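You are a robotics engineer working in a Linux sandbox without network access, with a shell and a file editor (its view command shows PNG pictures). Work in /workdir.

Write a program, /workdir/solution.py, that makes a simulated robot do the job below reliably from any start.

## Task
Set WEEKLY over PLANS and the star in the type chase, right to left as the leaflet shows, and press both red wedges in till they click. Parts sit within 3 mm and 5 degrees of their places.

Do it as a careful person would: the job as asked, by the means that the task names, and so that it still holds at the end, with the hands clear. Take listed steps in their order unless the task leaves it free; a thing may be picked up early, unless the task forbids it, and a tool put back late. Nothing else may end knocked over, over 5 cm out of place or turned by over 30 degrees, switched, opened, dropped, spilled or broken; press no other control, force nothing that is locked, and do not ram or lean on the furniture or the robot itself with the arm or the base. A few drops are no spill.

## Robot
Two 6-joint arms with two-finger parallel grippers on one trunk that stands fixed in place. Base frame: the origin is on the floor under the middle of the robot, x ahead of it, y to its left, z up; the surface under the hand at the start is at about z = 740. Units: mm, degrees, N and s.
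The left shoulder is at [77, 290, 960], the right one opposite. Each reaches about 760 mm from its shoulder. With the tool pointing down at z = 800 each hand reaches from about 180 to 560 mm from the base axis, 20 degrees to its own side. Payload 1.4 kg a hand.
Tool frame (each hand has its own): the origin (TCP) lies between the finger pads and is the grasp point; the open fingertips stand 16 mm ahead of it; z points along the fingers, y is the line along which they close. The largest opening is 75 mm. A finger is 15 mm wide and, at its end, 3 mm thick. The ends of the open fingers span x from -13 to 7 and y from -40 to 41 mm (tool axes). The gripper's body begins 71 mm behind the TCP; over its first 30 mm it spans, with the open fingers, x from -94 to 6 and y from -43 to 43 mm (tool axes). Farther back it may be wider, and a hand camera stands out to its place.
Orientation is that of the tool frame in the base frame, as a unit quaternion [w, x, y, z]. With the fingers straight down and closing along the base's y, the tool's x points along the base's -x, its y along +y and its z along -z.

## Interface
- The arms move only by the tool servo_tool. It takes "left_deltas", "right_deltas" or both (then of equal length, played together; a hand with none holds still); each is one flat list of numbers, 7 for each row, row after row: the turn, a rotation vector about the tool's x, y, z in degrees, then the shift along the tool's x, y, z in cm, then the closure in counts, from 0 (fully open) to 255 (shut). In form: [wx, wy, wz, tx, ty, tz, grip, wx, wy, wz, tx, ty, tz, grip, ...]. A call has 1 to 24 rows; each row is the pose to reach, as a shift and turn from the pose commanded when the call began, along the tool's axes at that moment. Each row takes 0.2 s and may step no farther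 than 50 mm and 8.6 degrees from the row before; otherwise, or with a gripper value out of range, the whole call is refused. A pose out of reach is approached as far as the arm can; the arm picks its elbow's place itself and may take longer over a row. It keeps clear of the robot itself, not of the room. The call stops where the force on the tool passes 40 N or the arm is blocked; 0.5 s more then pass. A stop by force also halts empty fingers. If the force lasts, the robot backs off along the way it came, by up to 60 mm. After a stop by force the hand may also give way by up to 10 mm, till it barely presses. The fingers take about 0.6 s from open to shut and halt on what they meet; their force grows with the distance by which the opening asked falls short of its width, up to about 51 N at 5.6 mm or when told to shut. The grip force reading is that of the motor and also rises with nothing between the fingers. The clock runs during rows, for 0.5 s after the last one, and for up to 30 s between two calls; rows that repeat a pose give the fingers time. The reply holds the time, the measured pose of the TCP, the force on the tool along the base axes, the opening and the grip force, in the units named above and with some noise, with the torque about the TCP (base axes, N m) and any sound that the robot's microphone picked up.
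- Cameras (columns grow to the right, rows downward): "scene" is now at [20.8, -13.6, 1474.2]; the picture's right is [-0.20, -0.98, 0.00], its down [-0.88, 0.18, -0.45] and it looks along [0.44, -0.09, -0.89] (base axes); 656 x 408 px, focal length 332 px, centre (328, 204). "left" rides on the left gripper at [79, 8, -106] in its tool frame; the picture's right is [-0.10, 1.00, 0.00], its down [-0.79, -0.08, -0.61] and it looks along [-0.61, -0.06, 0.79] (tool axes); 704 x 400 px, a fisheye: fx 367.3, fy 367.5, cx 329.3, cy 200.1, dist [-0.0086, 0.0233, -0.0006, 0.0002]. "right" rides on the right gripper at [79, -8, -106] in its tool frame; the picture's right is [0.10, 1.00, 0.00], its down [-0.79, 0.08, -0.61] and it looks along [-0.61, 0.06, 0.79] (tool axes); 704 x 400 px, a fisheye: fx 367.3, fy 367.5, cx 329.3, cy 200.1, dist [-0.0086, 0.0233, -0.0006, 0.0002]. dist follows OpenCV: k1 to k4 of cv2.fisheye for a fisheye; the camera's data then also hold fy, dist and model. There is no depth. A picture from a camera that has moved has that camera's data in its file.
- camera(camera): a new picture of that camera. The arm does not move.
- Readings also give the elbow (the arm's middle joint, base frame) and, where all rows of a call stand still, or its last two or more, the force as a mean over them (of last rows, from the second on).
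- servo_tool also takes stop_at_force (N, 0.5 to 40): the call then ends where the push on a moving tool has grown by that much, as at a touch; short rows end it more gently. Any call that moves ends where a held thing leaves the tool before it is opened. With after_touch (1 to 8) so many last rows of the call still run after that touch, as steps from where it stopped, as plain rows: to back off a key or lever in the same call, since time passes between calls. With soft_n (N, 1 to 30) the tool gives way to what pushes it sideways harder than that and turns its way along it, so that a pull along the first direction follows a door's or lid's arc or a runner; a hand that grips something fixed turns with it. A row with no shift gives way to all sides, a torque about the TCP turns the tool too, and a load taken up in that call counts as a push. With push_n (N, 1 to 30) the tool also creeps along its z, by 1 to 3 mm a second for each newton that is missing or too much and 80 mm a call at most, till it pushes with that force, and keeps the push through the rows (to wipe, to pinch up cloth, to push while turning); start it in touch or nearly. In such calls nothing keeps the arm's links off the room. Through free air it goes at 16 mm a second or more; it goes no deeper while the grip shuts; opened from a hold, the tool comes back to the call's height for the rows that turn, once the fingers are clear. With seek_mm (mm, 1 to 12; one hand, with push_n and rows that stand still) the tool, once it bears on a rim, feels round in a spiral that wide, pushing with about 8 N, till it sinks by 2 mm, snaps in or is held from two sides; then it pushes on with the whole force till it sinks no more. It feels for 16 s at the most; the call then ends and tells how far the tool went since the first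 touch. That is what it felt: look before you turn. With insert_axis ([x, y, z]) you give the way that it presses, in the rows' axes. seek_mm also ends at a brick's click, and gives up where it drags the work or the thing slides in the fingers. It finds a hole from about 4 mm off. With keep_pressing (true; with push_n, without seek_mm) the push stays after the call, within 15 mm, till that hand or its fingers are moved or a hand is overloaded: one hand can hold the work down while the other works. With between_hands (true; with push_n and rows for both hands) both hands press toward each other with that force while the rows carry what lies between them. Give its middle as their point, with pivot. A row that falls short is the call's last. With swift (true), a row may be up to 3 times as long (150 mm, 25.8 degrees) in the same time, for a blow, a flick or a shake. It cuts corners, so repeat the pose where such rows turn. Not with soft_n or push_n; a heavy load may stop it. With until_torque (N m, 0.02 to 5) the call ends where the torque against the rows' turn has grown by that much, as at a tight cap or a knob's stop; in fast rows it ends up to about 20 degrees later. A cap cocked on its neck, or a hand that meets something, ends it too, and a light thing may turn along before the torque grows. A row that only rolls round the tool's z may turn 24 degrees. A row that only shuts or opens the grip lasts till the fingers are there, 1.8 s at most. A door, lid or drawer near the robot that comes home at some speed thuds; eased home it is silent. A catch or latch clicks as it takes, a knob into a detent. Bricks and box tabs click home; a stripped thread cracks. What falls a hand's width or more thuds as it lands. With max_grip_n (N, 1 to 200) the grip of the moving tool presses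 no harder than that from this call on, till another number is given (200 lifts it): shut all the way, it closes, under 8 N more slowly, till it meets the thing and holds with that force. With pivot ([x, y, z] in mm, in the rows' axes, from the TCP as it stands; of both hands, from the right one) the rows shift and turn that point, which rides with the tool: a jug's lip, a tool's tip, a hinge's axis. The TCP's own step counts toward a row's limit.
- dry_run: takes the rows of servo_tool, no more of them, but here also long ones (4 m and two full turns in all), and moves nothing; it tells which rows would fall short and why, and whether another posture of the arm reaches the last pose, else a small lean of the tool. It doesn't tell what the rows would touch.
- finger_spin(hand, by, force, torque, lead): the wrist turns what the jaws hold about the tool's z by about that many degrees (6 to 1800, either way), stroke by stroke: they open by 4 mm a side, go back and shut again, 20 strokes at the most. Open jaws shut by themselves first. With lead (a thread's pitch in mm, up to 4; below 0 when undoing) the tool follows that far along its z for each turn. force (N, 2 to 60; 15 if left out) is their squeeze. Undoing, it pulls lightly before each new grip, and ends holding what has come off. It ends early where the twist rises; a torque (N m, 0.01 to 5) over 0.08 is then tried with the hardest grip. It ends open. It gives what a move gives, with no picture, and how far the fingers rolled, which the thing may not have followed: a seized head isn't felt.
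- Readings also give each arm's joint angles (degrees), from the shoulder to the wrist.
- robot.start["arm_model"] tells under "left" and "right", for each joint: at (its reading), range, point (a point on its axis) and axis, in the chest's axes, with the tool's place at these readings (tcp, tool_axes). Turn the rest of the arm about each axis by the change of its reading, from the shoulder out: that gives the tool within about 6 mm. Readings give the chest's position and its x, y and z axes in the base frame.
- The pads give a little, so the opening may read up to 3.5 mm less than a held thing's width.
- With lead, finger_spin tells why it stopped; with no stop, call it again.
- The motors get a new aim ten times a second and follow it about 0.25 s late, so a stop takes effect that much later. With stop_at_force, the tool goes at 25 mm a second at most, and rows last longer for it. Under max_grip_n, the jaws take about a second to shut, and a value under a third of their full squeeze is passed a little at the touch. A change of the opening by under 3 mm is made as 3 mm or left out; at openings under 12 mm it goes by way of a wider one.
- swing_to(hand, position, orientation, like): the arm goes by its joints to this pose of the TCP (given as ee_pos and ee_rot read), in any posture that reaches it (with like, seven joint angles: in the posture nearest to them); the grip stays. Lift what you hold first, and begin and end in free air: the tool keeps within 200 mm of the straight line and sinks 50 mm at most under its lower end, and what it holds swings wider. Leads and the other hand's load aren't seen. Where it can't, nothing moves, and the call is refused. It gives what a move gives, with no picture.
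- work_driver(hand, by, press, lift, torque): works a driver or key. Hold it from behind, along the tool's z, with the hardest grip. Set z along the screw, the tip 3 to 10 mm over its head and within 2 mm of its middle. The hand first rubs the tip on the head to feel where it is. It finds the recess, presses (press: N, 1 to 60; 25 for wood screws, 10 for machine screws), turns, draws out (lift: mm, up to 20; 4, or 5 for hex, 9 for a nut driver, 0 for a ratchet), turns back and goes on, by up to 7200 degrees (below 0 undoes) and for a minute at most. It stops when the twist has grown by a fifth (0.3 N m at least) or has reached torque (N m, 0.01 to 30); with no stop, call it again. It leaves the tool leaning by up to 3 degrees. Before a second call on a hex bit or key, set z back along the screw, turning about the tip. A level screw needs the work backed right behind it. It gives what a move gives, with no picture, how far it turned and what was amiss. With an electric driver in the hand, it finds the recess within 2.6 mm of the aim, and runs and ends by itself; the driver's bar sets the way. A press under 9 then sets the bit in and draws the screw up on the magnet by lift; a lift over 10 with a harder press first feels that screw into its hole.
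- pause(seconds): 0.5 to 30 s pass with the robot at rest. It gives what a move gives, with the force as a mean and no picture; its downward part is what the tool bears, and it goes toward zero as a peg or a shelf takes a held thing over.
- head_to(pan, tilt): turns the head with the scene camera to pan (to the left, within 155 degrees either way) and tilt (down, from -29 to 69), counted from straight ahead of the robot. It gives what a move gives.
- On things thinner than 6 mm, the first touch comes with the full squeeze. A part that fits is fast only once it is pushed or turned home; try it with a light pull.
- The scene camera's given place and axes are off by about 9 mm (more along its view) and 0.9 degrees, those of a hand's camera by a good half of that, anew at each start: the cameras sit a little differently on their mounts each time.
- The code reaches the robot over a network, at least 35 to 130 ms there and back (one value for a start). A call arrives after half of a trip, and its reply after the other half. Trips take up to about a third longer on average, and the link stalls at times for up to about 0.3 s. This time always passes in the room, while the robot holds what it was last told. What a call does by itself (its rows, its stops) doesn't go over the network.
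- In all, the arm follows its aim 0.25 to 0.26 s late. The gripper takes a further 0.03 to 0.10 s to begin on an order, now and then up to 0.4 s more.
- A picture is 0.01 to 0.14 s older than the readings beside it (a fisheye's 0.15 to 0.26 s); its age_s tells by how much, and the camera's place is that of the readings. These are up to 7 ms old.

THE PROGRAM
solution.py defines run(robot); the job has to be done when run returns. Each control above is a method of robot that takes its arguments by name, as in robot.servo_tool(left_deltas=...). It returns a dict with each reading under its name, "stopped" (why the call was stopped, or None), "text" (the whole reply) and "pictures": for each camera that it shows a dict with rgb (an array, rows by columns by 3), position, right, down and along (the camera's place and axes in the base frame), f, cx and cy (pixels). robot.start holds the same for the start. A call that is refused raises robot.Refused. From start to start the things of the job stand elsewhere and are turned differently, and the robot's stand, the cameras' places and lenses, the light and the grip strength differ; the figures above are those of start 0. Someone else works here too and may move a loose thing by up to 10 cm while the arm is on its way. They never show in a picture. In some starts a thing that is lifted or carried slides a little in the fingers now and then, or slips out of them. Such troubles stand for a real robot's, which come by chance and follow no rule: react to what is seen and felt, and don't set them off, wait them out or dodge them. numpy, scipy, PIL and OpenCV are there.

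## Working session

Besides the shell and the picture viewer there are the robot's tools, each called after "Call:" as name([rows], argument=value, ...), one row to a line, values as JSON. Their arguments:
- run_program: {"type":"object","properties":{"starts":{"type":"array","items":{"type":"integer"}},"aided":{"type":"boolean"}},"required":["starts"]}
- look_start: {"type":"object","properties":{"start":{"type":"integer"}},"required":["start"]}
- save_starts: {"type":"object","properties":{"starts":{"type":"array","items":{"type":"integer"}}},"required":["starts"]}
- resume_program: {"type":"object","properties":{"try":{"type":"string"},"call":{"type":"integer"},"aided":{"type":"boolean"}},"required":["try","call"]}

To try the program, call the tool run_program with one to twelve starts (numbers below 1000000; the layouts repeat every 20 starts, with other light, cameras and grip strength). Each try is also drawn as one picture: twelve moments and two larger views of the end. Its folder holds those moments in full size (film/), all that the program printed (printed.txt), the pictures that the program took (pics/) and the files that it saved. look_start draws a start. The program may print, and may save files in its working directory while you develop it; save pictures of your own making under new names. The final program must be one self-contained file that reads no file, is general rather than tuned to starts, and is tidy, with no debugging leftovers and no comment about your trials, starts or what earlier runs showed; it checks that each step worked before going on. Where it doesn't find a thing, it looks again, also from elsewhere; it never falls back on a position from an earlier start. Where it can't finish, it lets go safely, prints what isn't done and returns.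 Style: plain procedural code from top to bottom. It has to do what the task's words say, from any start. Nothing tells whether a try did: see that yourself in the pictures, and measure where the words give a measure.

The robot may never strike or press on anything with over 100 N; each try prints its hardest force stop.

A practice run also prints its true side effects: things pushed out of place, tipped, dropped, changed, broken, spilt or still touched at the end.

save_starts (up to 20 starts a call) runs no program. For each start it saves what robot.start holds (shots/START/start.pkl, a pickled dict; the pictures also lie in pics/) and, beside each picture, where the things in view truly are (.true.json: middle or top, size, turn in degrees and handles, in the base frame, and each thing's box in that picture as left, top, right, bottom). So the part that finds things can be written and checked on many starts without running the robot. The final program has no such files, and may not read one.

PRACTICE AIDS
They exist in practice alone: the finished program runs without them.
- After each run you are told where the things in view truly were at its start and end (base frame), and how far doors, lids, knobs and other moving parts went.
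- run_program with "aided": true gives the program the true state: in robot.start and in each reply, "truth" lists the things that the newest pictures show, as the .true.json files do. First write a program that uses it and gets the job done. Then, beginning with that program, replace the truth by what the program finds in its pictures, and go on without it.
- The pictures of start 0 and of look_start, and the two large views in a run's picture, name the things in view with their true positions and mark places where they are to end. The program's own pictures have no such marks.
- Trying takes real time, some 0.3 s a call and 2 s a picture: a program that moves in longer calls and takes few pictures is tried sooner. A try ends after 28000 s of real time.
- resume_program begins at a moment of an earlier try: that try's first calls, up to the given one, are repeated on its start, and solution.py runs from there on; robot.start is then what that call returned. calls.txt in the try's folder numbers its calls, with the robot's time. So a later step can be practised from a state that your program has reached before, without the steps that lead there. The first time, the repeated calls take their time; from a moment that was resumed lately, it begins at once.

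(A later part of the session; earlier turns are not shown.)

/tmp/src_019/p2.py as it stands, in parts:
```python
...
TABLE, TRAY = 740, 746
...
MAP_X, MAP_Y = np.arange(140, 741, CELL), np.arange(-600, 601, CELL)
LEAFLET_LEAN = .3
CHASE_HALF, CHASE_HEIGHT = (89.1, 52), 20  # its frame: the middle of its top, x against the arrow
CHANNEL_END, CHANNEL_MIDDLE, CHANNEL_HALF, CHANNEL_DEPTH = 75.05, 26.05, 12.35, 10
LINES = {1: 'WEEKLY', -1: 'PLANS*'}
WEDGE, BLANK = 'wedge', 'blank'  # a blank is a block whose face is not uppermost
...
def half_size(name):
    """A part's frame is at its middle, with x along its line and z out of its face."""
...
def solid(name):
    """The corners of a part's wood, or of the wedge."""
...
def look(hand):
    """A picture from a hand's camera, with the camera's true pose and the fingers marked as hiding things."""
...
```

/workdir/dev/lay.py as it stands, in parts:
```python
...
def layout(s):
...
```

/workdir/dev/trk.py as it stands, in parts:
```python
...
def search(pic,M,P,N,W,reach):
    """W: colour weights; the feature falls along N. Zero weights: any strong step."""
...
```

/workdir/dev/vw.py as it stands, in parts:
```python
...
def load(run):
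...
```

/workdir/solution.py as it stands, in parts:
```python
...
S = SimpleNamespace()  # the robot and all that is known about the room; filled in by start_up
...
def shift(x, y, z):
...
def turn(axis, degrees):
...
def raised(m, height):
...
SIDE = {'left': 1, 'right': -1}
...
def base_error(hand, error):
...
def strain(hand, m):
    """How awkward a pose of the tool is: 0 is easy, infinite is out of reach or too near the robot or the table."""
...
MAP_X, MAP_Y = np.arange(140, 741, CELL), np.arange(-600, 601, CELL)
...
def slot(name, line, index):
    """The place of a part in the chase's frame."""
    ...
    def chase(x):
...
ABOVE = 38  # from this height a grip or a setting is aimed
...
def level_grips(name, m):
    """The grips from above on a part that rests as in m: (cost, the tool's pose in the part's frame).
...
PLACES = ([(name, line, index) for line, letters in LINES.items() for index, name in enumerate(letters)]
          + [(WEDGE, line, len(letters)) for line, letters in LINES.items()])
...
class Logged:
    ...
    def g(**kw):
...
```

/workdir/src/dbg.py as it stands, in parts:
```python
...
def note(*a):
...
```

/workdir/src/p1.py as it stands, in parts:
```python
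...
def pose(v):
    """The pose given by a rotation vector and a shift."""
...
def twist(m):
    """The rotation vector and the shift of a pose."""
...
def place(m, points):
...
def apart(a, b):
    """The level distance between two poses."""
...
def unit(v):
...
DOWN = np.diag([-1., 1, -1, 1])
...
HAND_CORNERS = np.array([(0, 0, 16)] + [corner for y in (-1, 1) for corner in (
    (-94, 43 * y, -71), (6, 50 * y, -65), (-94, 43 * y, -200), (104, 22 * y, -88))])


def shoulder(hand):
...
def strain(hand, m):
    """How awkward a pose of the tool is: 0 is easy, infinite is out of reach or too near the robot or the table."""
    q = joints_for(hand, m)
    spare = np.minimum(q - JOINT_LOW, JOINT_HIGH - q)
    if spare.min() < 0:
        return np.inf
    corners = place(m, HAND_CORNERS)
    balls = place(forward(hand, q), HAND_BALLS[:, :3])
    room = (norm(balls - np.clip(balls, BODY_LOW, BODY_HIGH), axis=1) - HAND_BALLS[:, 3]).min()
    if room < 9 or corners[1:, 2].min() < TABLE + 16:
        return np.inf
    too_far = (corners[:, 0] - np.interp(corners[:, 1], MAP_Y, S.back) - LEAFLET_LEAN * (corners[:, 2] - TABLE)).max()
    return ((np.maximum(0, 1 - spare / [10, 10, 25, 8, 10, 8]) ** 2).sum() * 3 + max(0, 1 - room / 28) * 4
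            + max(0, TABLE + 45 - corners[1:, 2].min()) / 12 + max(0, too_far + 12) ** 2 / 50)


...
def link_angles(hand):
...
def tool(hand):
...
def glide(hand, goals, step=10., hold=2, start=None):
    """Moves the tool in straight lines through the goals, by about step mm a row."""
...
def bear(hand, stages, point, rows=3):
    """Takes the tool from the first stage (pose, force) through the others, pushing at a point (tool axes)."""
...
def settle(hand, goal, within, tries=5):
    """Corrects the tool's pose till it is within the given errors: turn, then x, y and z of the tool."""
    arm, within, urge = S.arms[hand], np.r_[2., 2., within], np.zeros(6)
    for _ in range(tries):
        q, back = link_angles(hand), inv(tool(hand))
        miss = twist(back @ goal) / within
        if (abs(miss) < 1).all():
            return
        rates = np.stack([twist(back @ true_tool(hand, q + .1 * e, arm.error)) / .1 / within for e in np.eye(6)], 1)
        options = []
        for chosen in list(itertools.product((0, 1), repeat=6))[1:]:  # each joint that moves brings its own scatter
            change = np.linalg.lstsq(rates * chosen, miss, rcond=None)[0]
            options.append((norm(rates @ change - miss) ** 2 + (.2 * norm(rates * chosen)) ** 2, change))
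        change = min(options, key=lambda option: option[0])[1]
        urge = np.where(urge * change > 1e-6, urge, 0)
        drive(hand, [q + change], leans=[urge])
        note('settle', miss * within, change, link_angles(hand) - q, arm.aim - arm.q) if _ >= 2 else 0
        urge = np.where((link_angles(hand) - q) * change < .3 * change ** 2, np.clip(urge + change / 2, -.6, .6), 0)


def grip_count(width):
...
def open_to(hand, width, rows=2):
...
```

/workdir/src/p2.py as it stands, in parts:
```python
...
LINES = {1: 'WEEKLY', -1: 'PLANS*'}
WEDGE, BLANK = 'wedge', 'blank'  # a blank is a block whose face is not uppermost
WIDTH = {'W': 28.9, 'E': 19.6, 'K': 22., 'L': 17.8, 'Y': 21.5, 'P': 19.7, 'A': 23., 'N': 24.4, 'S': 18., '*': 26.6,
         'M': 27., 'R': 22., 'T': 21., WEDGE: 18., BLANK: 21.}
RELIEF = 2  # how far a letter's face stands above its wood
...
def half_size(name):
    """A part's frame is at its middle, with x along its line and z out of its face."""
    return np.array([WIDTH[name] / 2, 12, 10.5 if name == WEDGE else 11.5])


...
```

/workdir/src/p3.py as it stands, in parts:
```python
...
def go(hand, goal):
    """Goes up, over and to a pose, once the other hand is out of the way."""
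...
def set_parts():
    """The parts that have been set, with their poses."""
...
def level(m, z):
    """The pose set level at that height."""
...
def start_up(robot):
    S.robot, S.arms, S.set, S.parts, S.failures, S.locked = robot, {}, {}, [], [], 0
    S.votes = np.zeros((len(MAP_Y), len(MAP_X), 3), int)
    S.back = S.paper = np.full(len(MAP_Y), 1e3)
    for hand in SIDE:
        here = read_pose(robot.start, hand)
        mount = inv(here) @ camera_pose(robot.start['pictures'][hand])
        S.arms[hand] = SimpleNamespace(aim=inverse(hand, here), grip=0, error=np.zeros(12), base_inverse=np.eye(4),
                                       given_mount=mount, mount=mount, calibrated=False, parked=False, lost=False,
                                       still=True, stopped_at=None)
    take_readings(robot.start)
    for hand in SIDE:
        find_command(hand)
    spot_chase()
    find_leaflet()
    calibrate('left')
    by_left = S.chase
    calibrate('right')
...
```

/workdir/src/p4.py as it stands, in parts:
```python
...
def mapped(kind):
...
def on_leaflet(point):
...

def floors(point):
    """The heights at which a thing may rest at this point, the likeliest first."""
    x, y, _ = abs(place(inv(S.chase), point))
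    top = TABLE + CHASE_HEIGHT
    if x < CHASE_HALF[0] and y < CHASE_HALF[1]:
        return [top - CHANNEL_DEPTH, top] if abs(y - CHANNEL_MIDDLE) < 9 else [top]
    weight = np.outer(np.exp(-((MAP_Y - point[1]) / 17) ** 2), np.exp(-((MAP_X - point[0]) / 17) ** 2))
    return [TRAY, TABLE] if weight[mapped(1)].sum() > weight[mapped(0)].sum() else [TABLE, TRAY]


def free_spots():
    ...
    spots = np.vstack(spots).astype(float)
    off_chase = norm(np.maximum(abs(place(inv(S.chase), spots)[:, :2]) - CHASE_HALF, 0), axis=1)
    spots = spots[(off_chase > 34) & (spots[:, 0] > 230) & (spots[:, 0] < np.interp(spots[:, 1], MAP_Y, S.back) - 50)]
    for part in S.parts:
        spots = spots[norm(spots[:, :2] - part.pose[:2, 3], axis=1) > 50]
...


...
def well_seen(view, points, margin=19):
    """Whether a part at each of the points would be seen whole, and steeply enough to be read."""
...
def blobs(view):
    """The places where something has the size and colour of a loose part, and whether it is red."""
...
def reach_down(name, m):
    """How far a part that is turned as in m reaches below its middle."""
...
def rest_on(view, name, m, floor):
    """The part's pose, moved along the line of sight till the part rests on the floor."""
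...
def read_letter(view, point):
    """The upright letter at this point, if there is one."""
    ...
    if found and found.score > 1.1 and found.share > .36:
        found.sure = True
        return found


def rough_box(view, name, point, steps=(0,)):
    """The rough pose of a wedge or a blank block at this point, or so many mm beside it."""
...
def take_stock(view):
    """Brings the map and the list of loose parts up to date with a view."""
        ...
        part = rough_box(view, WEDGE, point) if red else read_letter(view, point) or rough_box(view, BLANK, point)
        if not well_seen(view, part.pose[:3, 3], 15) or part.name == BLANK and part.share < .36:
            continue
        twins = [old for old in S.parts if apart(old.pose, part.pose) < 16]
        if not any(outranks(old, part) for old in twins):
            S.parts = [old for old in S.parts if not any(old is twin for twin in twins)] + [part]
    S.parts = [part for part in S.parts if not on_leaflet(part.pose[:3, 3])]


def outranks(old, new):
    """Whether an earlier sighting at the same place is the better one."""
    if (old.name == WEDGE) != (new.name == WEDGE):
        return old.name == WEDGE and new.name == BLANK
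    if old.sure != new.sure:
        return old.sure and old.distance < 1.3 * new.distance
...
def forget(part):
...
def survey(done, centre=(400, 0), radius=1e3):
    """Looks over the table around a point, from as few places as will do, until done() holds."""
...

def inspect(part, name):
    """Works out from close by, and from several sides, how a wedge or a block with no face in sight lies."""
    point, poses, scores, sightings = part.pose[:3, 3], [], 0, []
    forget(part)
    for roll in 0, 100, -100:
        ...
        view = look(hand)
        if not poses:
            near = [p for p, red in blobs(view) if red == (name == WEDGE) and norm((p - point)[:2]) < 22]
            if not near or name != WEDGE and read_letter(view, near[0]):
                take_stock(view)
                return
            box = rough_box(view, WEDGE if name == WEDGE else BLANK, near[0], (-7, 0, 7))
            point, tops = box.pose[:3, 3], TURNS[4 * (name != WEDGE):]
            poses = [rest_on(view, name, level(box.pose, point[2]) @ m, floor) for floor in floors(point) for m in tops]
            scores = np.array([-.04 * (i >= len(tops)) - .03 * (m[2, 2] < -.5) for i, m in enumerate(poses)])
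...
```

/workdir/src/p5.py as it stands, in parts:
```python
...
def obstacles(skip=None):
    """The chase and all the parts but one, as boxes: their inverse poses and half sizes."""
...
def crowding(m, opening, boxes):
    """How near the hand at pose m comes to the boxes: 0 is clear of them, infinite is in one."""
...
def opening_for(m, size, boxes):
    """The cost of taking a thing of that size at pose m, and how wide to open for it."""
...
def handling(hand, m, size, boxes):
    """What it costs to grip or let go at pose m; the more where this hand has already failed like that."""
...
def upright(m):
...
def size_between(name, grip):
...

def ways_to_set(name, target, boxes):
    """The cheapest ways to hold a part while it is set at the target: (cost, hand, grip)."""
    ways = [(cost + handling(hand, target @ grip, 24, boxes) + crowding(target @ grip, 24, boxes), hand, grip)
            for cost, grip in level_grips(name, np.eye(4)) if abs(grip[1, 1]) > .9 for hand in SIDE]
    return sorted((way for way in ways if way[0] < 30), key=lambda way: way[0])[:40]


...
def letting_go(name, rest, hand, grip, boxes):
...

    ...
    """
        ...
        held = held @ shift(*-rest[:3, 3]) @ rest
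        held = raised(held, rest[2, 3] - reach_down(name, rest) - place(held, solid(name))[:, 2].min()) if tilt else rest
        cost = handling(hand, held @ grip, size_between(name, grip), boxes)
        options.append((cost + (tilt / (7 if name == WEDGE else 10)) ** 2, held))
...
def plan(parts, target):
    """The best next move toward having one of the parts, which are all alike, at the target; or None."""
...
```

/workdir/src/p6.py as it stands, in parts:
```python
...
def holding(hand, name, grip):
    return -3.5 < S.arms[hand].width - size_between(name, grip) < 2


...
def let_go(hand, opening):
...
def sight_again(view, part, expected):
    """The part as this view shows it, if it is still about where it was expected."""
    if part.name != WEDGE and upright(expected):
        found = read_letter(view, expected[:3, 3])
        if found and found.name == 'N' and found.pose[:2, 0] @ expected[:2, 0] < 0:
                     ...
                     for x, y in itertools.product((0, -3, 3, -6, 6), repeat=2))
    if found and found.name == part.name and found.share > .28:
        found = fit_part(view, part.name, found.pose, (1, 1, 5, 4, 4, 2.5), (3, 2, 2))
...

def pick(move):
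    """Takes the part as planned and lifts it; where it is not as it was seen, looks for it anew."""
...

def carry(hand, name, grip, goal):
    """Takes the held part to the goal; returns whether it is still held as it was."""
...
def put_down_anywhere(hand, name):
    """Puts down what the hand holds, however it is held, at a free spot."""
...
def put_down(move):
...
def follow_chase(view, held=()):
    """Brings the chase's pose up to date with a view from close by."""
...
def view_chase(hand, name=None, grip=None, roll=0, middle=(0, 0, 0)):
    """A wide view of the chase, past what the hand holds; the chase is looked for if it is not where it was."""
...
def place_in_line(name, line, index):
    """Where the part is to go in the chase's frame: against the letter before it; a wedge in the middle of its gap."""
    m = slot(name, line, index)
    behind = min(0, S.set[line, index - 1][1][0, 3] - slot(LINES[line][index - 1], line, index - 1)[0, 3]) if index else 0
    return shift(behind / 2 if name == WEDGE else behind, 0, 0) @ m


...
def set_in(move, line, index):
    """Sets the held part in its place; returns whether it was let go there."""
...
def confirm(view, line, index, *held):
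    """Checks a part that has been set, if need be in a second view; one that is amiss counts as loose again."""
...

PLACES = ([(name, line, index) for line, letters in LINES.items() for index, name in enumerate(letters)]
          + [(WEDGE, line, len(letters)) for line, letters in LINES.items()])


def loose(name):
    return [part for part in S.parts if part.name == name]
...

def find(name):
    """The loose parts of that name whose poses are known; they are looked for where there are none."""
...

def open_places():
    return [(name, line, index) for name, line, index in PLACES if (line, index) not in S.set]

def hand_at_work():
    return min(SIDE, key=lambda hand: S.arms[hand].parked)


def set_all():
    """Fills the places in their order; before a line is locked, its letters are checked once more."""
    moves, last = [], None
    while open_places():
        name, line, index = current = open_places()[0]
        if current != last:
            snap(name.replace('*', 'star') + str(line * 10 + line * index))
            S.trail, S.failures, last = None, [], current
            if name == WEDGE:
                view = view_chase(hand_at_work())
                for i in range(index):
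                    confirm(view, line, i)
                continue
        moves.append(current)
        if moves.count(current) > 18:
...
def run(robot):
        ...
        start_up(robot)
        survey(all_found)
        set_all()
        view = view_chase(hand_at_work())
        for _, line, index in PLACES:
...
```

View /workdir/shots/3/pics/000_scene.png

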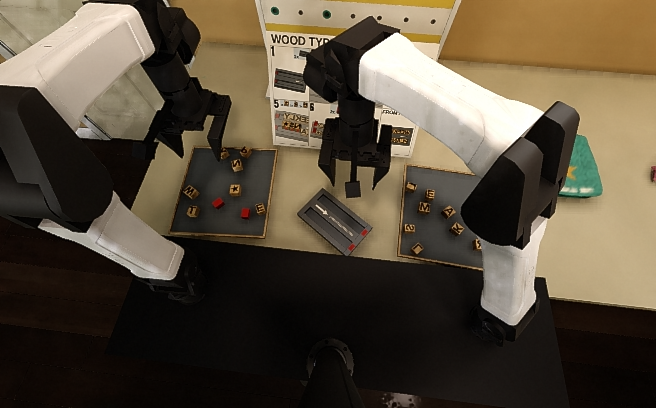

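```bash
cd /workdir; cat > src/mkfinal.py <<'E'
import re, ast, glob, sys
text = ''.join(open(f).read() for f in sorted(glob.glob('/workdir/src/p[0-9].py')))
lines = [l for l in text.split('\n') if not re.match(r'\s*(note\(|snap\(|view\.extra)', l)]
out = '\n'.join(lines).rstrip('\n') + '\n'
ast.parse(out)
open(sys.argv[1] if len(sys.argv) > 1 else '/workdir/solution.py', 'w').write(out)
for i, l in enumerate(out.split('\n')):
    if len(l) > 120: print('long', i + 1, l[:60])
    if re.search(r'note\(|snap\(|truth|traceback|extra', l): print('left', i + 1, l)
print(len(lines), 'lines')
E
python3 src/mkfinal.py /tmp/final.py; python3 -m pyflakes /tmp/final.py; cat dev/vw.py | head -40; cat dev/lay.py
cat > dev/t20.py <<'E'
from vw import *
from lay import layout
load('019_start41'); S.failures=[]
for arm in S.arms.values(): arm.error=np.r_[.15,.9,0,0,0,0,0,-.95,0,0,0,0]
for h,arm in S.arms.items(): arm.base_inverse=inv(base_error(h,arm.error))
def reach(chase):
    return [min(c+strain(h,chase@slot(n,l,i)@g)+strain(h,raised(chase@slot(n,l,i)@g,ABOVE)) for c,g in level_grips(n,np.eye(4)) if abs(g[1,1])>.9 for h in SIDE) for n,l,i in PLACES]
for s in range(20):
    L=layout(s); c=[x for x in L if x[0]=='chase'][0]; S.chase=shift(c[1][0],c[1][1],760)@turn(2,c[2]); S.set={}
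    S.back=np.where(abs(MAP_Y-S.chase[1,3])<220,S.chase[0,3]+125,740)
    t=time.time(); r=reach(S.chase); print(s,np.round(c[1][:2]),round(c[2]),np.round(r,1),'%.1fs'%(time.time()-t))
    if max(r)>5:
        for a in range(0,360,45):
            for d in 15,25,35:
                print('    ',a,d,'%.1f'%max(reach(shift(d*np.cos(np.radians(a)),d*np.sin(np.radians(a)),0)@S.chase)),end='')
            print()
E
cd dev; export OMP_NUM_THREADS=1; python3 t20.py
```

```text
long 1243         held = raised(held, rest[2, 3] - reach_down(name, re
long 1475     behind = min(0, S.set[line, index - 1][1][0, 3] - slot(L
1716 lines
import sys,pickle,time,glob,os; sys.path.insert(0,'/workdir/dev')
exec(''.join(open(f).read() for f in sorted(glob.glob('/workdir/src/p[0-9].py'))))
np.set_printoptions(precision=2,suppress=True,linewidth=170)
def note(*a): pass
def load(run):
    d=pickle.load(open(glob.glob(f'/workdir/runs/{run}*/views.pkl')[0],'rb')); V=[None]
    S.arms={h:SimpleNamespace(**a) for h,a in d['arms'].items()}; S.set={}; S.parts=[]; S.votes=np.zeros((len(MAP_Y),len(MAP_X),3),int); S.back=S.paper=np.full(len(MAP_Y),1e3)
    class L:
        def __len__(s): return len(d['views'])+1
        def __getitem__(s,i):
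            e=d['views'][i-1]; v=make_view(dict(e['lens'],rgb=cv2.imdecode(e['jpg'],1)),e['camera'])
            for k in ('hand','q','tool','width','extra'):
                if k in e: setattr(v,k,e[k])
            if 'hand' in e: hide_fingers(v,2)
            return v
    return L()
def gam(im,g=.6): return np.clip(255*(np.asarray(im)/255.)**g,0,255).astype(np.uint8)
def over(v,extra=None,s=1.,crop=None,tag='',fingers=False):
    im=cv2.resize(gam(v.rgb),None,fx=s,fy=s,interpolation=cv2.INTER_CUBIC)
    for name,m in (getattr(v,'extra',[]) if extra is None else extra):
        if m is None: continue
        rows=(chase_model if name=='chase' else part_model(name))(v,(inv(m)@v.camera)[:3,3])
        px,n,f,w,seen=find_edges(v,m,rows,2,v.hidden)
        for u,ff,ww,se in zip(px,f,w,seen):
            if se: cv2.circle(im,tuple(int(x) for x in (u+.5)*s),1 if s>1.2 else 0,(0,255,0) if ww>.3 and abs(ff)<.7 else (255,0,255),-1)
    if fingers:
        for c in finger_chains(v.hand,v.width): cv2.polylines(im,[((project(v,place(v.tool,c))+.5)*s).astype(np.int32)],False,(0,200,255))
    if crop: im=im[int(crop[1]*s):int(crop[3]*s),int(crop[0]*s):int(crop[2]*s)].copy()
    cv2.putText(im,str(tag),(4,16),0,.55,(255,255,0),2); return im
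def sheet(ims,n):
    ims=list(ims); h=max(i.shape[0] for i in ims); w=max(i.shape[1] for i in ims)
    ims=[np.pad(i,((0,h-i.shape[0]),(0,w-i.shape[1]),(0,0))) for i in ims]
    while len(ims)%n: ims.append(ims[0]*0)
    cv2.imwrite('/workdir/v/a.png',np.vstack([np.hstack(ims[i:i+n]) for i in range(0,len(ims),n)])[:,:,::-1])
def zoom(v,f,s=4,r=42,tag=''):
    c=project(v,f.pose[:3,3]).astype(int); x0,y0=max(0,c[0]-r),max(0,c[1]-r)
    im=cv2.resize(gam(v.rgb[y0:y0+2*r,x0:x0+2*r],.5),None,fx=s,fy=s,interpolation=cv2.INTER_CUBIC)
    rows=part_model(f.name,f.pose[2,:3])(v,(inv(f.pose)@v.camera)[:3,3])
    px,n,fo,w,seen=find_edges(v,f.pose,rows,2,v.hidden)
    for u,nn,ff,ww,se in zip(px-[x0,y0],n,fo,w,seen):
import json
def layout(s):
    T={}
    for c in ['scene','left','right']:
        for t in json.load(open(f'/workdir/shots/{s}/pics/000_{c}.true.json'))['things']:
            T[(t['name'],tuple(t['centre']))]=t
    out=[]
    for t in T.values():
        n=t['name'].replace('letter ','').replace(' type block','').replace('locking ','').replace('type ','')
        out.append((n.upper() if len(n)==1 else n,t['centre'],t['yaw']))
    return out
0 [412. -48.] -42 [0.5 0.  0.  0.  0.  0.  0.  0.  0.  0.  0.  0.  0.  0. ] 0.4s
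1 [389. -29.] -55 [0. 0. 0. 0. 0. 0. 0. 0. 0. 0. 0. 0. 0. 0.] 0.3s
2 [349. -45.] -110 [0. 0. 0. 0. 0. 0. 0. 0. 0. 0. 0. 0. 0. 0.] 0.3s
3 [278.  25.] 55 [ 0.   0.   0.   0.   1.1  3.6  0.   0.   0.   0.   0.   0.  10.8  0. ] 0.3s
     0 15 3.1     0 25 0.8     0 35 1.0
     45 15 4.3     45 25 2.3     45 35 0.9
     90 15 10.7     90 25 10.7     90 35 10.7
     135 15 inf     135 25 inf     135 35 inf
     180 15 inf     180 25 inf     180 35 inf
     225 15 inf     225 25 inf     225 35 inf
     270 15 10.6     270 25 10.4     270 35 10.4
     315 15 4.3     315 25 2.3     315 35 0.9
4 [304.  50.] -28 [1.  0.  0.  0.  0.  0.  0.  0.  0.  0.  0.  0.  0.  0.4] 0.3s
5 [402. -39.] 173 [0.  0.  0.  0.  0.  0.  0.  0.  0.  0.  0.  0.4 0.6 1. ] 0.2s
6 [461.  31.] -171 [0.  0.2 0.6 1.  1.5 1.8 0.  0.  0.  0.  0.5 1.  2.1 1.5] 0.2s
7 [375. -50.] 170 [0.  0.  0.  0.  0.  0.  0.  0.  0.  0.  0.  0.  0.6 1. ] 0.3s
8 [472. -39.] 147 [0.  0.  0.  0.  0.  0.4 0.  0.  0.2 1.  1.7 2.1 0.8 2.5] 0.3s
9 [393. -19.] -34 [0.8 0.  0.  0.  0.  0.  0.  0.  0.  0.  0.  0.  0.  0. ] 0.3s
10 [380.  -7.] 39 [0.  0.  0.  0.  0.  0.  0.5 0.  0.  0.  0.  0.  0.  0. ] 0.3s
11 [382.  36.] -108 [0. 0. 0. 0. 0. 0. 0. 0. 0. 0. 0. 0. 0. 0.] 0.3s
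12 [402. -83.] -173 [0.  0.  0.  0.  0.  0.  0.  0.  0.  0.  0.  0.  1.  0.6] 0.3s
13 [315. -48.] 111 [0. 0. 0. 0. 0. 0. 0. 0. 0. 0. 0. 0. 0. 0.] 0.3s
14 [447. -52.] 54 [0.  0.  0.  0.  0.  0.  1.5 1.  0.7 0.3 0.  0.  0.  0. ] 0.3s
15 [351.  15.] 177 [0.  0.  0.  0.  0.  0.  0.  0.  0.  0.  0.  0.  0.6 0.9] 0.3s
16 [352.  -5.] 28 [0.  0.  0.  0.  0.  0.  1.  0.1 0.  0.  0.  0.  0.  0. ] 0.3s
17 [515. -86.] -12 [2.5 2.  1.6 1.3 1.  0.5 2.  1.5 1.  0.5 0.  0.  0.  0. ] 0.2s
18 [487. -88.] 145 [0.  0.  0.  0.  0.  0.1 0.  0.  0.3 0.8 1.2 1.6 0.6 2. ] 0.2s
19 [414.  33.] 7 [0.5 0.  0.  0.  0.  0.  1.  0.6 0.4 0.  0.  0.  0.  0. ] 0.2s
python3.13: No module named pyflakes
```

```bash
cd /workdir; python3 - <<'E'
import json
for s in (3,17,19,2,4,6):
    for t in json.load(open(f'shots/{s}/pics/000_scene.true.json'))['things']:
        if 'letter' not in t['name'] and 'wedge' not in t['name'] and 'star' not in t['name']: print(s,{k:v for k,v in t.items() if k not in('box',)})
E
grep -il "leaflet" runs/02*/printed.txt; grep -h -i "lean\|touch" runs/021_*/printed.txt | head; grep -h "out of reach" runs/021_*/notes.txt | cut -c1-200 | head
```

```text
3 {'name': 'type chase', 'centre': [278.0, 25.0, 750.0], 'size': [178.0, 104.0, 20.0], 'yaw': 55.0, 'tilt': 0, 'foot_top_z': [740.0, 760.0]}
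3 {'name': 'first type tray', 'centre': [344.0, 340.0, 745.0], 'size': [260.0, 280.0, 11.0], 'yaw': -86.0, 'tilt': 0, 'foot_top_z': [740.0, 751.0]}
17 {'name': 'type chase', 'centre': [515.0, -86.0, 750.0], 'size': [178.0, 104.0, 20.0], 'yaw': -12.0, 'tilt': 0, 'foot_top_z': [740.0, 760.0]}
19 {'name': 'type chase', 'centre': [414.0, 33.0, 750.0], 'size': [178.0, 104.0, 20.0], 'yaw': 7.0, 'tilt': 0, 'foot_top_z': [740.0, 760.0]}
2 {'name': 'type chase', 'centre': [349.0, -45.0, 750.0], 'size': [178.0, 104.0, 20.0], 'yaw': -110.0, 'tilt': 0, 'foot_top_z': [740.0, 760.0]}
2 {'name': 'first type tray', 'centre': [338.0, 220.0, 745.0], 'size': [260.0, 280.0, 11.0], 'yaw': -86.0, 'tilt': 0, 'foot_top_z': [740.0, 751.0]}
4 {'name': 'type chase', 'centre': [304.0, 50.0, 750.0], 'size': [178.0, 104.0, 20.0], 'yaw': -28.0, 'tilt': 0, 'foot_top_z': [740.0, 760.0]}
6 {'name': 'type chase', 'centre': [461.0, 31.0, 750.0], 'size': [178.0, 104.0, 20.0], 'yaw': -171.0, 'tilt': 0, 'foot_top_z': [740.0, 760.0]}
 445.2 #214 p51 !! servo_tool None ["left hand out of reach, approached as far as the arm can: row 17 (row 17: the arm would meet the robot's body; short by 1.0 mm and 4.0 degrees)"]
 449.9 #215 p51 !! servo_tool None ["left hand out of reach, approached as far as the arm can: row 1 (row 1: the arm would meet the robot's body; short by 3.0 mm and 7.0 degrees)"]
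 615.1 #281 p72 !! servo_tool None ["left hand out of reach, approached as far as the arm can: row 17 (row 17: the arm would meet the robot's body; short by 2.0 mm and 4.0 degrees)"]
 619.5 #282 p72 !! servo_tool None ["left hand out of reach, approached as far as the arm can: row 1 (row 1: the arm would meet the robot's body; short by 2.0 mm and 7.0 degrees)"]
```

```bash
cd /workdir; grep -il "leant\|leaflet\|lean" runs/0*/printed.txt runs/0*/calls.txt 2>/dev/null | head; grep -l "out of reach" runs/02*/notes.txt; cat runs/021_start59/printed.txt | head -20; grep -n "=====\|DROP\|dropped" runs/021_start59/notes.txt | cut -c1-170 | tail -20; ls runs | tail -20
```

```text
runs/021_start59/notes.txt
Stopped: the E is not to be found.
Not done: the E of WEEKLY is not seen in its place.
Not done: the K of WEEKLY is not seen in its place.
Not done: the L of WEEKLY is not seen in its place.
Not done: the Y of WEEKLY is not seen in its place.
Not done: the P of PLANS* is not seen in its place.
Not done: the L of PLANS* is not seen in its place.
Not done: the A of PLANS* is not seen in its place.
Not done: the N of PLANS* is not seen in its place.
Not done: the S of PLANS* is not seen in its place.
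Not done: the * of PLANS* is not seen in its place.
Not done: the wedge of WEEKLY is not seen in its place.
Not done: the wedge of PLANS* is not seen in its place.
Not done: 0 of the 2 wedges are locked.
11: 157.6 #69 p27 ===== W left 1.39 [  0.   -0.4 118.3 515.4 345.9 756.2] lean 0.30 None
23: 196.8 #90 p30 ===== E right 8.89 [  -0.2    0.7  173.   538.1 -191.8  757.6] lean 0.47 [  0.    0.   30.  300.  -48.  751.5]
27: 220.9 #104 p31 TESTDROP [451.9, -136.8, 809.2]
28: 229.6 #106 p31 dropped 0.00 [ 454.5 -142.6] T[[  -0.8 -191.3   96.9   64.7] tilt 0]
29: 229.6 #106 p31 ===== E left 8.30 [   0.5   -0.2 -139.3  524.8  288.3  757. ] lean 0.42 [  0.    0.    0.  496.  244.  757.5]
34: 256.7 #123 p32 TESTDROP [483.6, 251.1, 820.0]
35: 265.8 #125 p32 dropped 0.00 [482.4 250.8] T[[  0.4 -16.4  11.   66.4] tilt 0]
37: 272.3 #128 p33 ===== E left 1.17 [  0.   -0.2 -73.7 485.2 255.7 756.6] lean 5.85 None
41: 283.2 #136 p34 TESTDROP [434.8, 49.5, 825.2]
42: 291.5 #138 p34 dropped 0.00 [437.9  60. ] T[[ 9.  15.9  3.5 60.8] tilt 136]
48: 315.9 #149 p39 ===== E right 10.40 [  -0.1    0.2 -156.9  480.9 -163.1  757.1] lean 0.16 [  -0.    -0.  -150.   452.   -52.   751.5]
53: 348.7 #167 p41 ===== E left 1.21 [   0.6    0.3 -149.5  454.   -50.4  754.2] lean 6.49 None
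69: 417.0 #202 p47 ===== E left 34.97 [  0.6 180.    0.  219.8 359.9 751.7] lean 40.00 [ 80.2  80.2 -61.5 464.  308.  757.9]
018_start28
019_start41
019_start42
019_start43
019_start44
019_start45
019_start49
019_start51
019_start52
019_start53
019_start54
019_start55
019_start56
020_start0
021_start43
021_start44
021_start57
021_start59
021_start62
021_start66
```

View /workdir/runs/021_start59/film.png

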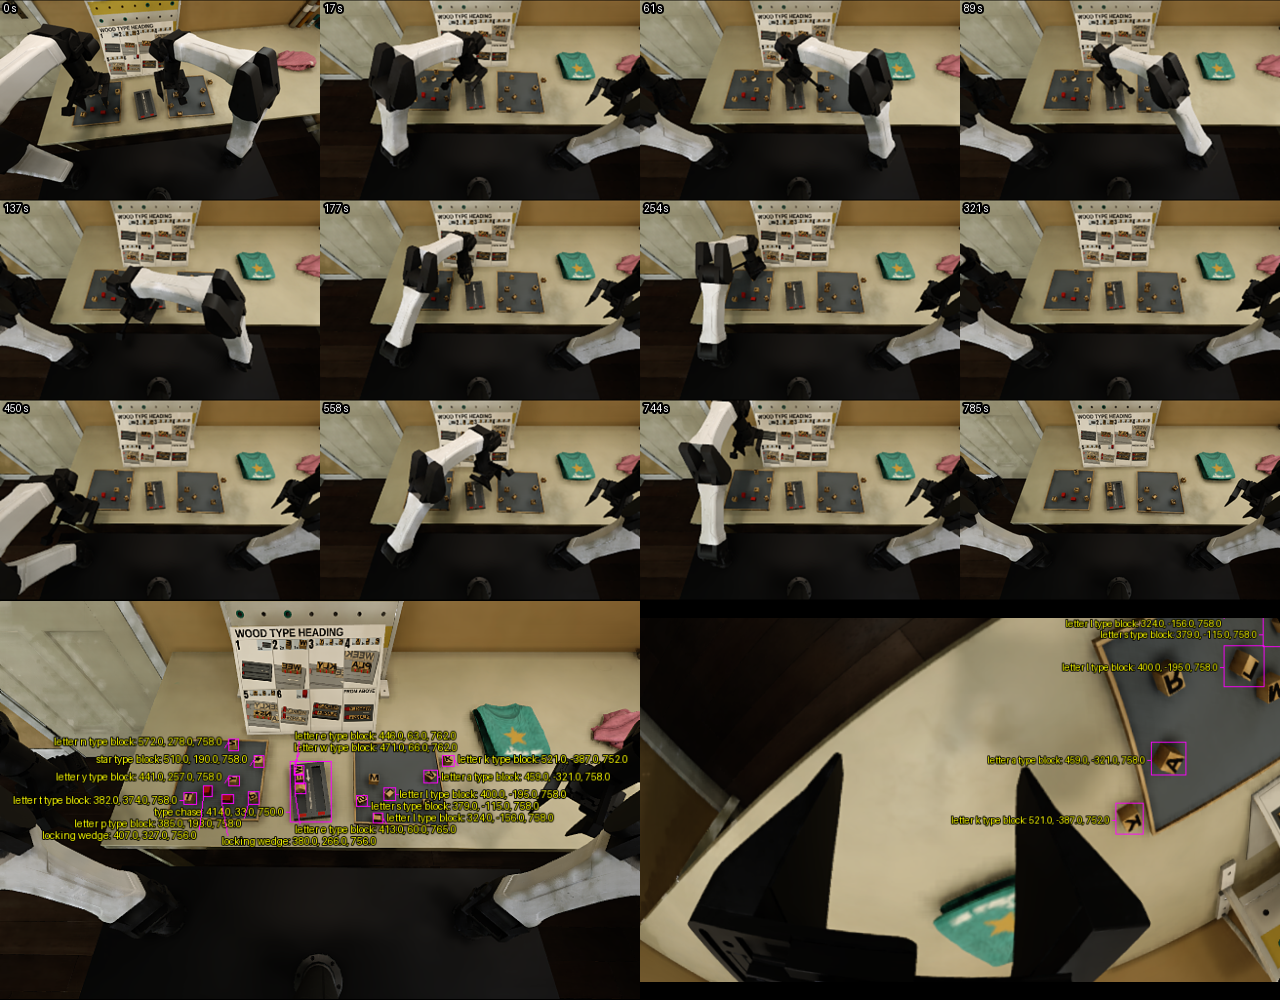

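```bash
cd /workdir; rm -rf /tmp/src_021; cp -r src /tmp/src_021; python3 - <<'E'
import re
def sub(f, a, b):
    t = open('src/' + f).read()
    assert t.count(a) == 1, (f, t.count(a), a)
    open('src/' + f, 'w').write(t.replace(a, b))

# wrist against the leaflet
sub('p1.py', """    (-94, 43 * y, -71), (6, 50 * y, -65), (-94, 43 * y, -200), (104, 22 * y, -88))])
""", """    (-94, 43 * y, -71), (6, 50 * y, -65), (-94, 43 * y, -200), (104, 22 * y, -88))])
WRIST, WRIST_RADIUS = (-44, 0, -240), 100
""")
sub('p1.py', """    too_far = (corners[:, 0] - np.interp(corners[:, 1], MAP_Y, S.back) - LEAFLET_LEAN * (corners[:, 2] - TABLE)).max()
""", """    x, y, z = np.vstack([corners, place(m, WRIST) + [WRIST_RADIUS, 0, 0]]).T
    too_far = (x - np.interp(y, MAP_Y, S.back) - LEAFLET_LEAN * (z - TABLE)).max()
""")

# parts that rest in no known way
sub('p2.py', """WEDGE, BLANK = 'wedge', 'blank'  # a blank is a block whose face is not uppermost
""", """WEDGE = 'wedge'
BLANK = 'blank'  # a block whose face is not uppermost
ASKEW = 'askew'  # a part that rests in no known way
""")
sub('p2.py', "WEDGE: 18., BLANK: 21.}", "WEDGE: 18., BLANK: 21., ASKEW: 33.}")
sub('p2.py', "return np.array([WIDTH[name] / 2, 12, 10.5 if name == WEDGE else 11.5])",
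    "return np.array([WIDTH[name] / 2, 16.5 if name == ASKEW else 12, 10.5 if name == WEDGE else 11.5])")

sub('p4.py', '''def floors(point):
    """The heights at which a thing may rest at this point, the likeliest first."""
    x, y, _ = abs(place(inv(S.chase), point))
    top = TABLE + CHASE_HEIGHT
    if x < CHASE_HALF[0] and y < CHASE_HALF[1]:
        return [top - CHANNEL_DEPTH, top] if abs(y - CHANNEL_MIDDLE) < 9 else [top]
''', '''def off_chase(points):
    """How far the points lie outside the chase's outline."""
    return norm(np.maximum(abs(place(inv(S.chase), points)[..., :2]) - CHASE_HALF, 0), axis=-1)


def floors(point):
    """The heights at which a thing may rest at this point, the likeliest first."""
    if off_chase(point) == 0:
        top, across = TABLE + CHASE_HEIGHT, abs(place(inv(S.chase), point)[1])
        return [top - CHANNEL_DEPTH, top] if abs(across - CHANNEL_MIDDLE) < 9 else [top]
''')
sub('p4.py', '''    off_chase = norm(np.maximum(abs(place(inv(S.chase), spots)[:, :2]) - CHASE_HALF, 0), axis=1)
    spots = spots[(off_chase > 34) & (spots[:, 0] > 230) & (spots[:, 0] < np.interp(spots[:, 1], MAP_Y, S.back) - 50)]
''', '''    x, y, _ = spots.T
    spots = spots[(off_chase(spots) > 34) & (x > 230) & (x < np.interp(y, MAP_Y, S.back) - 50)]
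''')
sub('p4.py', '''        if not well_seen(view, part.pose[:3, 3], 15) or part.name == BLANK and part.share < .36:
            continue
''', '''        doubtful = part.name == BLANK and part.share < .36 and off_chase(point) > 12 and not on_trail(point, 70)
        if doubtful or not well_seen(view, part.pose[:3, 3], 15):
            continue
''')
sub('p4.py', '''    S.parts = [part for part in S.parts if not on_leaflet(part.pose[:3, 3])]
''', '''    S.parts = [part for part in S.parts
               if not on_leaflet(part.pose[:3, 3]) and all(apart(part.pose, m) > 12 for _, m in set_parts())]


def on_trail(point, radius):
    """Whether a point is near the place where the part in hand was last known to be."""
    return S.trail is not None and norm(point[:2] - S.trail) < radius
''')
sub('p4.py', '''def inspect(part, name):
    """Works out from close by, and from several sides, how a wedge or a block with no face in sight lies."""
    point, poses, scores, sightings = part.pose[:3, 3], [], 0, []
''', '''def mark_askew(part):
    """Stands a roomy box, square with the chase, in for a part whose pose cannot be told."""
    x, y, _ = point = part.pose[:3, 3]
    part.name, part.pose = ASKEW, level(S.chase, TABLE + (21.5 if off_chase(point) < 4 else 12.5))
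    part.pose[:2, 3] = x, y


def inspect(part, name):
    """Works out from close by, and from several sides, how a wedge or a block with no face in sight lies."""
    point, poses, scores, sightings, missed = part.pose[:3, 3], [], 0, [], 0
''')
sub('p4.py', '''        if not poses:
            near = [p for p, red in blobs(view) if red == (name == WEDGE) and norm((p - point)[:2]) < 22]
            if not near or name != WEDGE and read_letter(view, near[0]):
                take_stock(view)
                return
            box =''', '''        near = [p for p, red in blobs(view) if red == (name == WEDGE) and norm((p - point)[:2]) < 22]
        missed += not near
        if missed > bool(poses) or not poses and name != WEDGE and read_letter(view, near[0]):
            take_stock(view)
            return
        if not poses:
            box =''')
sub('p4.py', '''        found.sure = True
        S.parts.append(found)
''', '''        found.sure = True
        if scores.max() < .38 * len(sightings) and on_trail(point, 160):
            mark_askew(found)
        S.parts.append(found)
''')
sub('p3.py', "S.robot, S.arms, S.set, S.parts, S.failures, S.locked = robot, {}, {}, [], [], 0",
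    "S.robot, S.arms, S.set, S.parts, S.failures, S.trail, S.locked = robot, {}, {}, [], [], None, 0")

sub('p5.py', '''        held = raised(held, rest[2, 3] - reach_down(name, rest) - place(held, solid(name))[:, 2].min()) if tilt else rest
''', '''        gap = place(held, solid(name))[:, 2].min() - rest[2, 3] + reach_down(name, rest)
        held = raised(held, -gap) if tilt else rest
''')
sub('p5.py', '''def ways_to_set(name, target, boxes):
    """The cheapest ways to hold a part while it is set at the target: (cost, hand, grip)."""
    ways = [(cost + handling(hand, target @ grip, 24, boxes) + crowding(target @ grip, 24, boxes), hand, grip)
            for cost, grip in level_grips(name, np.eye(4)) if abs(grip[1, 1]) > .9 for hand in SIDE]
''', '''def setting_grips(name):
    """The grips on an upright part that close across its line."""
    return [(cost, grip) for cost, grip in level_grips(name, np.eye(4)) if abs(grip[1, 1]) > .9]


def ways_to_set(name, target, boxes):
    """The cheapest ways to hold a part while it is set at the target: (cost, hand, grip)."""
    ways = [(cost + handling(hand, target @ grip, 24, boxes) + crowding(target @ grip, 24, boxes), hand, grip)
            for cost, grip in setting_grips(name) for hand in SIDE]
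''')
open('src/p5.py', 'a').write('''

def removal(part):
    """The cheapest move that only takes a part away from where it lies; or None."""
    if not part.sure:
        mark_askew(part)
    name, m, boxes = part.name, part.pose, obstacles(part)
    cost, hand, grip = min(((cost + handling(hand, m @ grip, size_between(name, grip), boxes)
                             + min(20, crowding(m @ grip, 24, boxes)), hand, grip)
                            for cost, grip in level_grips(name, m) for hand in SIDE), key=lambda way: way[0])
    return SimpleNamespace(cost=cost, hand=hand, grip=grip, pose=m, part=part, rest=None) if cost < np.inf else None


def reach_cost(chase):
    """How awkward the worst of the places is with the chase at this pose."""
    return max(min(cost + strain(hand, chase @ slot(name, line, index) @ grip)
                   for cost, grip in setting_grips(name) for hand in SIDE) for name, line, index in PLACES)


def ground_cost(chase):
    """How much of a tray or the leaflet would be in the way of the chase at this pose."""
    rows, columns = np.nonzero(mapped(1) | mapped(2))
    cells = place(inv(chase), np.c_[MAP_X[columns], MAP_Y[rows], np.full(len(rows), TABLE)])
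    return (abs(cells[:, :2]) < np.add(CHASE_HALF, 6)).all(1).sum() / 8
''')

sub('p6.py', '''PLACES = ([(name, line, index) for line, letters in LINES.items() for index, name in enumerate(letters)]
          + [(WEDGE, line, len(letters)) for line, letters in LINES.items()])


''', '''def bring_into_reach():
    """Where a place is too near the robot, slides the empty chase a little way along the table by its middle bar."""
    if reach_cost(S.chase) < 4.5:
        return
    goal = min([S.chase] + [shift(*turn(2, way)[:3, 0] * 27) @ S.chase for way in range(0, 360, 45)],
               key=lambda m: reach_cost(m) + ground_cost(m))
    grips = [shift(0, 0, 9) @ turn(2, yaw) @ DOWN for yaw in (0, 180)]
    hand, grip = min(itertools.product(SIDE, grips), key=lambda way: strain(way[0], S.chase @ way[1]))
    for _ in range(3):
        view_chase(hand)
        way = (goal - S.chase)[:3, 3] * [1, 1, 0]
        note('slide chase', way, reach_cost(S.chase))
        if not 9 < norm(way) < 40 or strain(hand, S.chase @ grip) == np.inf:
            return
        S.arms[hand].grip = grip_count(46)
        go(hand, raised(S.chase @ grip, ABOVE))
        follow_chase(look(hand))
        if close_on(hand, S.chase @ grip, 30, 46) and 23 < S.arms[hand].width < 30:
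            start = tool(hand)
            last = start, np.zeros(3)
            for force in np.arange(0, 16, 1.5):
                stage = shift(*way) @ start, unit(way) * force
                moved, last = bear(hand, [last, stage], (0, 0, 12), 4), stage
                note('drag', force, twist(inv(start) @ tool(hand)), S.reply[hand + '_ft_force'])
                if not moved or apart(start, tool(hand)) > norm(way) - 5:
                    break
            S.chase = shift(*(tool(hand) - start)[:2, 3], 0) @ S.chase
        let_go(hand, 46)
    view_chase(hand)


''')
sub('p2.py', '''WIDTH = {''', '''PLACES = ([(name, line, index) for line, letters in LINES.items() for index, name in enumerate(letters)]
          + [(WEDGE, line, len(letters)) for line, letters in LINES.items()])
WIDTH = {''')
sub('p6.py', '''    return -3.5 < S.arms[hand].width - size_between(name, grip) < 2
''', '''    width = S.arms[hand].width
    return width > 12 if name == ASKEW else -3.5 < width - size_between(name, grip) < 2
''')
sub('p6.py', '''    if part.name != WEDGE and upright(expected):
        found = read_letter''', '''    if part.name == ASKEW:
        floor = expected[2, 3] - half_size(ASKEW)[2]
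        poses = [rest_on(view, ASKEW, shift(*point - expected[:3, 3]) @ expected, floor) for point, _ in blobs(view)]
        return min((m for m in poses if apart(m, expected) < 20), key=lambda m: apart(m, expected), default=None)
    if part.name != WEDGE and upright(expected):
        found = read_letter''')
sub('p6.py', "found.name == part.name and found.share > .28:", "found.name == part.name and found.share > .2:")
t = open('src/p6.py').read()
a, b = t.index('def pick(move):'), t.index('def carry(')
t = t[:a] + '''def close_on(hand, goal, size, opening):
    """Lowers the open fingers round a thing of that size and shuts them, unless they meet something on the way."""
    S.arms[hand].grip = grip_count(opening)
    glide(hand, [raised(goal, 17)])
    settle(hand, raised(goal, 17), (1.5, 2, (opening - size) / 8, 3))
    if glide(hand, [goal], 6):
        settle(hand, goal, (1.2, 1.5, 1.3, 1.5), 3)
    note('down', twist(inv(goal) @ tool(hand)))
    if S.arms[hand].lost or norm((tool(hand) - goal)[:3, 3]) > 4.5:
        return False
    open_to(hand, 0, 3)
    return True


def pick(move):
    """Takes the part as planned; where it is not as it was seen, notes what is there instead."""
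    hand, part, grip, arm = move.hand, move.part, move.grip, S.arms[move.hand]
    size = size_between(part.name, grip)
    arm.grip = grip_count(size + 24)
    go(hand, raised(move.pose @ grip, ABOVE))
    view = look(hand)
    m = sight_again(view, part, move.pose)
    forget(part)
    take_stock(view)
    S.trail = move.pose[:2, 3]
    if m is None:
        note('not there')
        return False
    S.parts = [other for other in S.parts if apart(other.pose, m) > 14]
    cost, opening = opening_for(m @ grip, size, obstacles())
    if cost > move.cost + 8 or strain(hand, m @ grip) == np.inf:
        part.pose = m
        S.parts.append(part)
        note('crowded', cost)
        return False
    if not close_on(hand, m @ grip, size, opening):
        let_go(hand, opening)
        return False
    miss = twist(inv(m @ grip) @ tool(hand))
    move.grip = grip @ shift(miss[3], 0, miss[5]) @ turn(1, miss[1])
    note('grip', arm.width, miss)
    if not holding(hand, part.name, grip):
        let_go(hand, max(opening, arm.width + 8))
        return False
    arm.stopped_at = None
    return True


''' + t[b:]
a, b = t.index('def find(name):'), t.index('def open_places(')
t = t[:a] + '''def strays():
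    """The loose parts that lie on the chase or askew, those toward the open ends of the lines first."""
    parts = [part for part in S.parts if part.name == ASKEW or off_chase(part.pose[:3, 3]) < 4]
    return sorted(parts, key=lambda part: (inv(S.chase) @ part.pose)[0, 3])


def next_parts(name):
    """The parts to go on with: strays, or else the loose parts of that name whose poses are known."""
    return strays() or [part for part in loose(name) if part.sure]


def find(name):
    """Looks for the part in ever wider circles round where it was last; returns whether there is one to go on with."""
    centre = (400, 0) if S.trail is None else S.trail
    for radius in (0, 1e3) if S.trail is None else (0, 70, 160, 1e3):
        if radius:
            survey(lambda: loose(name) or strays(), centre, radius)
        blanks = loose(BLANK) if name != WEDGE and (radius > 70 or S.trail is None) else []
        blanks = sorted(blanks, key=lambda part: norm(part.pose[:2, 3] - centre) * (S.trail is not None) - part.score)
        for part in loose(name) + [part for part in blanks if norm(part.pose[:2, 3] - centre) < (radius or 1e3)]:
            if not next_parts(name) and any(part is other for other in S.parts):
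                inspect(part, name)
        if next_parts(name):
            return True
    return False


def advance(name, line, index):
    """Makes one move toward having a part in its place."""
    if not (find(name) or find(name)):
        raise RuntimeError(f'the {name} is not to be found')
    if strays():
        survey_chase()
    parts = next_parts(name)
    if not parts:
        return
    in_the_way = bool(strays()) and not (len(parts) == 1 and parts[0].name == name and parts[0].sure)
    move = removal(parts[0]) if in_the_way else plan(parts, S.chase @ slot(name, line, index))
    if move is None:
        note('no move', name, len(parts))
        S.trail = parts[0].pose[:2, 3]
        S.parts = [other for other in S.parts if all(apart(other.pose, part.pose) > 60 for part in parts)]
        return
    note('=====', name, move.part.name * in_the_way, move.hand, move.cost, twist(move.pose), 'lean', np.degrees(np.arccos(-(move.pose @ move.grip)[2, 2])), None if move.rest is None else twist(move.let_go))
    if not pick(move):
        S.failures.append((move.hand, move.pose @ move.grip))
    elif in_the_way:
        put_down_anywhere(move.hand, BLANK)
    elif move.rest is not None:
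        put_down(move)
    elif set_in(move, line, index):
        S.set[line, index] = name, slot(name, line, index)
        if name != WEDGE:
            view = look(move.hand)
            confirm(view if follow_chase(view) else view_chase(move.hand), line, index)
    else:
        survey_chase()


''' + t[b:]
open('src/p6.py', 'w').write(t)
sub('p6.py', '''def next_parts(name):''', '''def hand_at_work():
    return min(SIDE, key=lambda hand: S.arms[hand].parked)


def survey_chase():
    """Takes a fresh look at the chase and at what lies loose on it."""
    hand = hand_at_work()
    S.arms[hand].grip = 0
    S.parts = [part for part in S.parts if off_chase(part.pose[:3, 3]) >= 4]
    take_stock(view_chase(hand))


def next_parts(name):''')
sub('p6.py', '''def hand_at_work():
    return min(SIDE, key=lambda hand: S.arms[hand].parked)


def set_all''', '''def check_line(line):
    """Checks a line's letters once more; from one that is amiss on, they have to be set anew."""
    view = view_chase(hand_at_work())
    for index in range(len(LINES[line])):
        if not confirm(view, line, index):
            S.set = {key: value for key, value in S.set.items() if key[0] != line or key[1] < index}
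            survey_chase()
            return


def set_all''')
sub('p6.py', '''                view = view_chase(hand_at_work())
                for i in range(index):
                    confirm(view, line, i)
                continue
''', '''                check_line(line)
                continue
''')
sub('p6.py', '''"""Fills the places in their order; before a line is locked, its letters are checked once more."""''', '''"""Fills the places in their order: the letters of both lines, then the wedges."""''')
sub('p6.py', '''        survey(all_found)
''', '''        survey(all_found)
        bring_into_reach()
''')
sub('p6.py', '''    m = slot(name, line, index)
    behind = min(0, S.set[line, index - 1][1][0, 3] - slot(LINES[line][index - 1], line, index - 1)[0, 3]) if index else 0
    return shift(behind / 2 if name == WEDGE else behind, 0, 0) @ m
''', '''    behind = 0
    if index:
        before, m = S.set[line, index - 1]
        behind = min(0, m[0, 3] - slot(before, line, index - 1)[0, 3])
    return shift(behind / 2 if name == WEDGE else behind, 0, 0) @ slot(name, line, index)
''')
sub('p1.py', "        note('settle', miss * within, change, link_angles(hand) - q, arm.aim - arm.q) if _ >= 2 else 0\n", "")
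E
python3 src/mkfinal.py /tmp/final.py; tail -5 src/p5.py; head -3 src/p6.py; sh src/mk.sh
```

```text
1848 lines
def ground_cost(chase):
    """How much of a tray or the leaflet would be in the way of the chase at this pose."""
    rows, columns = np.nonzero(mapped(1) | mapped(2))
    cells = place(inv(chase), np.c_[MAP_X[columns], MAP_Y[rows], np.full(len(rows), TABLE)])
    return (abs(cells[:, :2]) < np.add(CHASE_HALF, 6)).all(1).sum() / 8
# ---------------------------------------------------------------- taking a part and putting it down

def holding(hand, name, grip):
```

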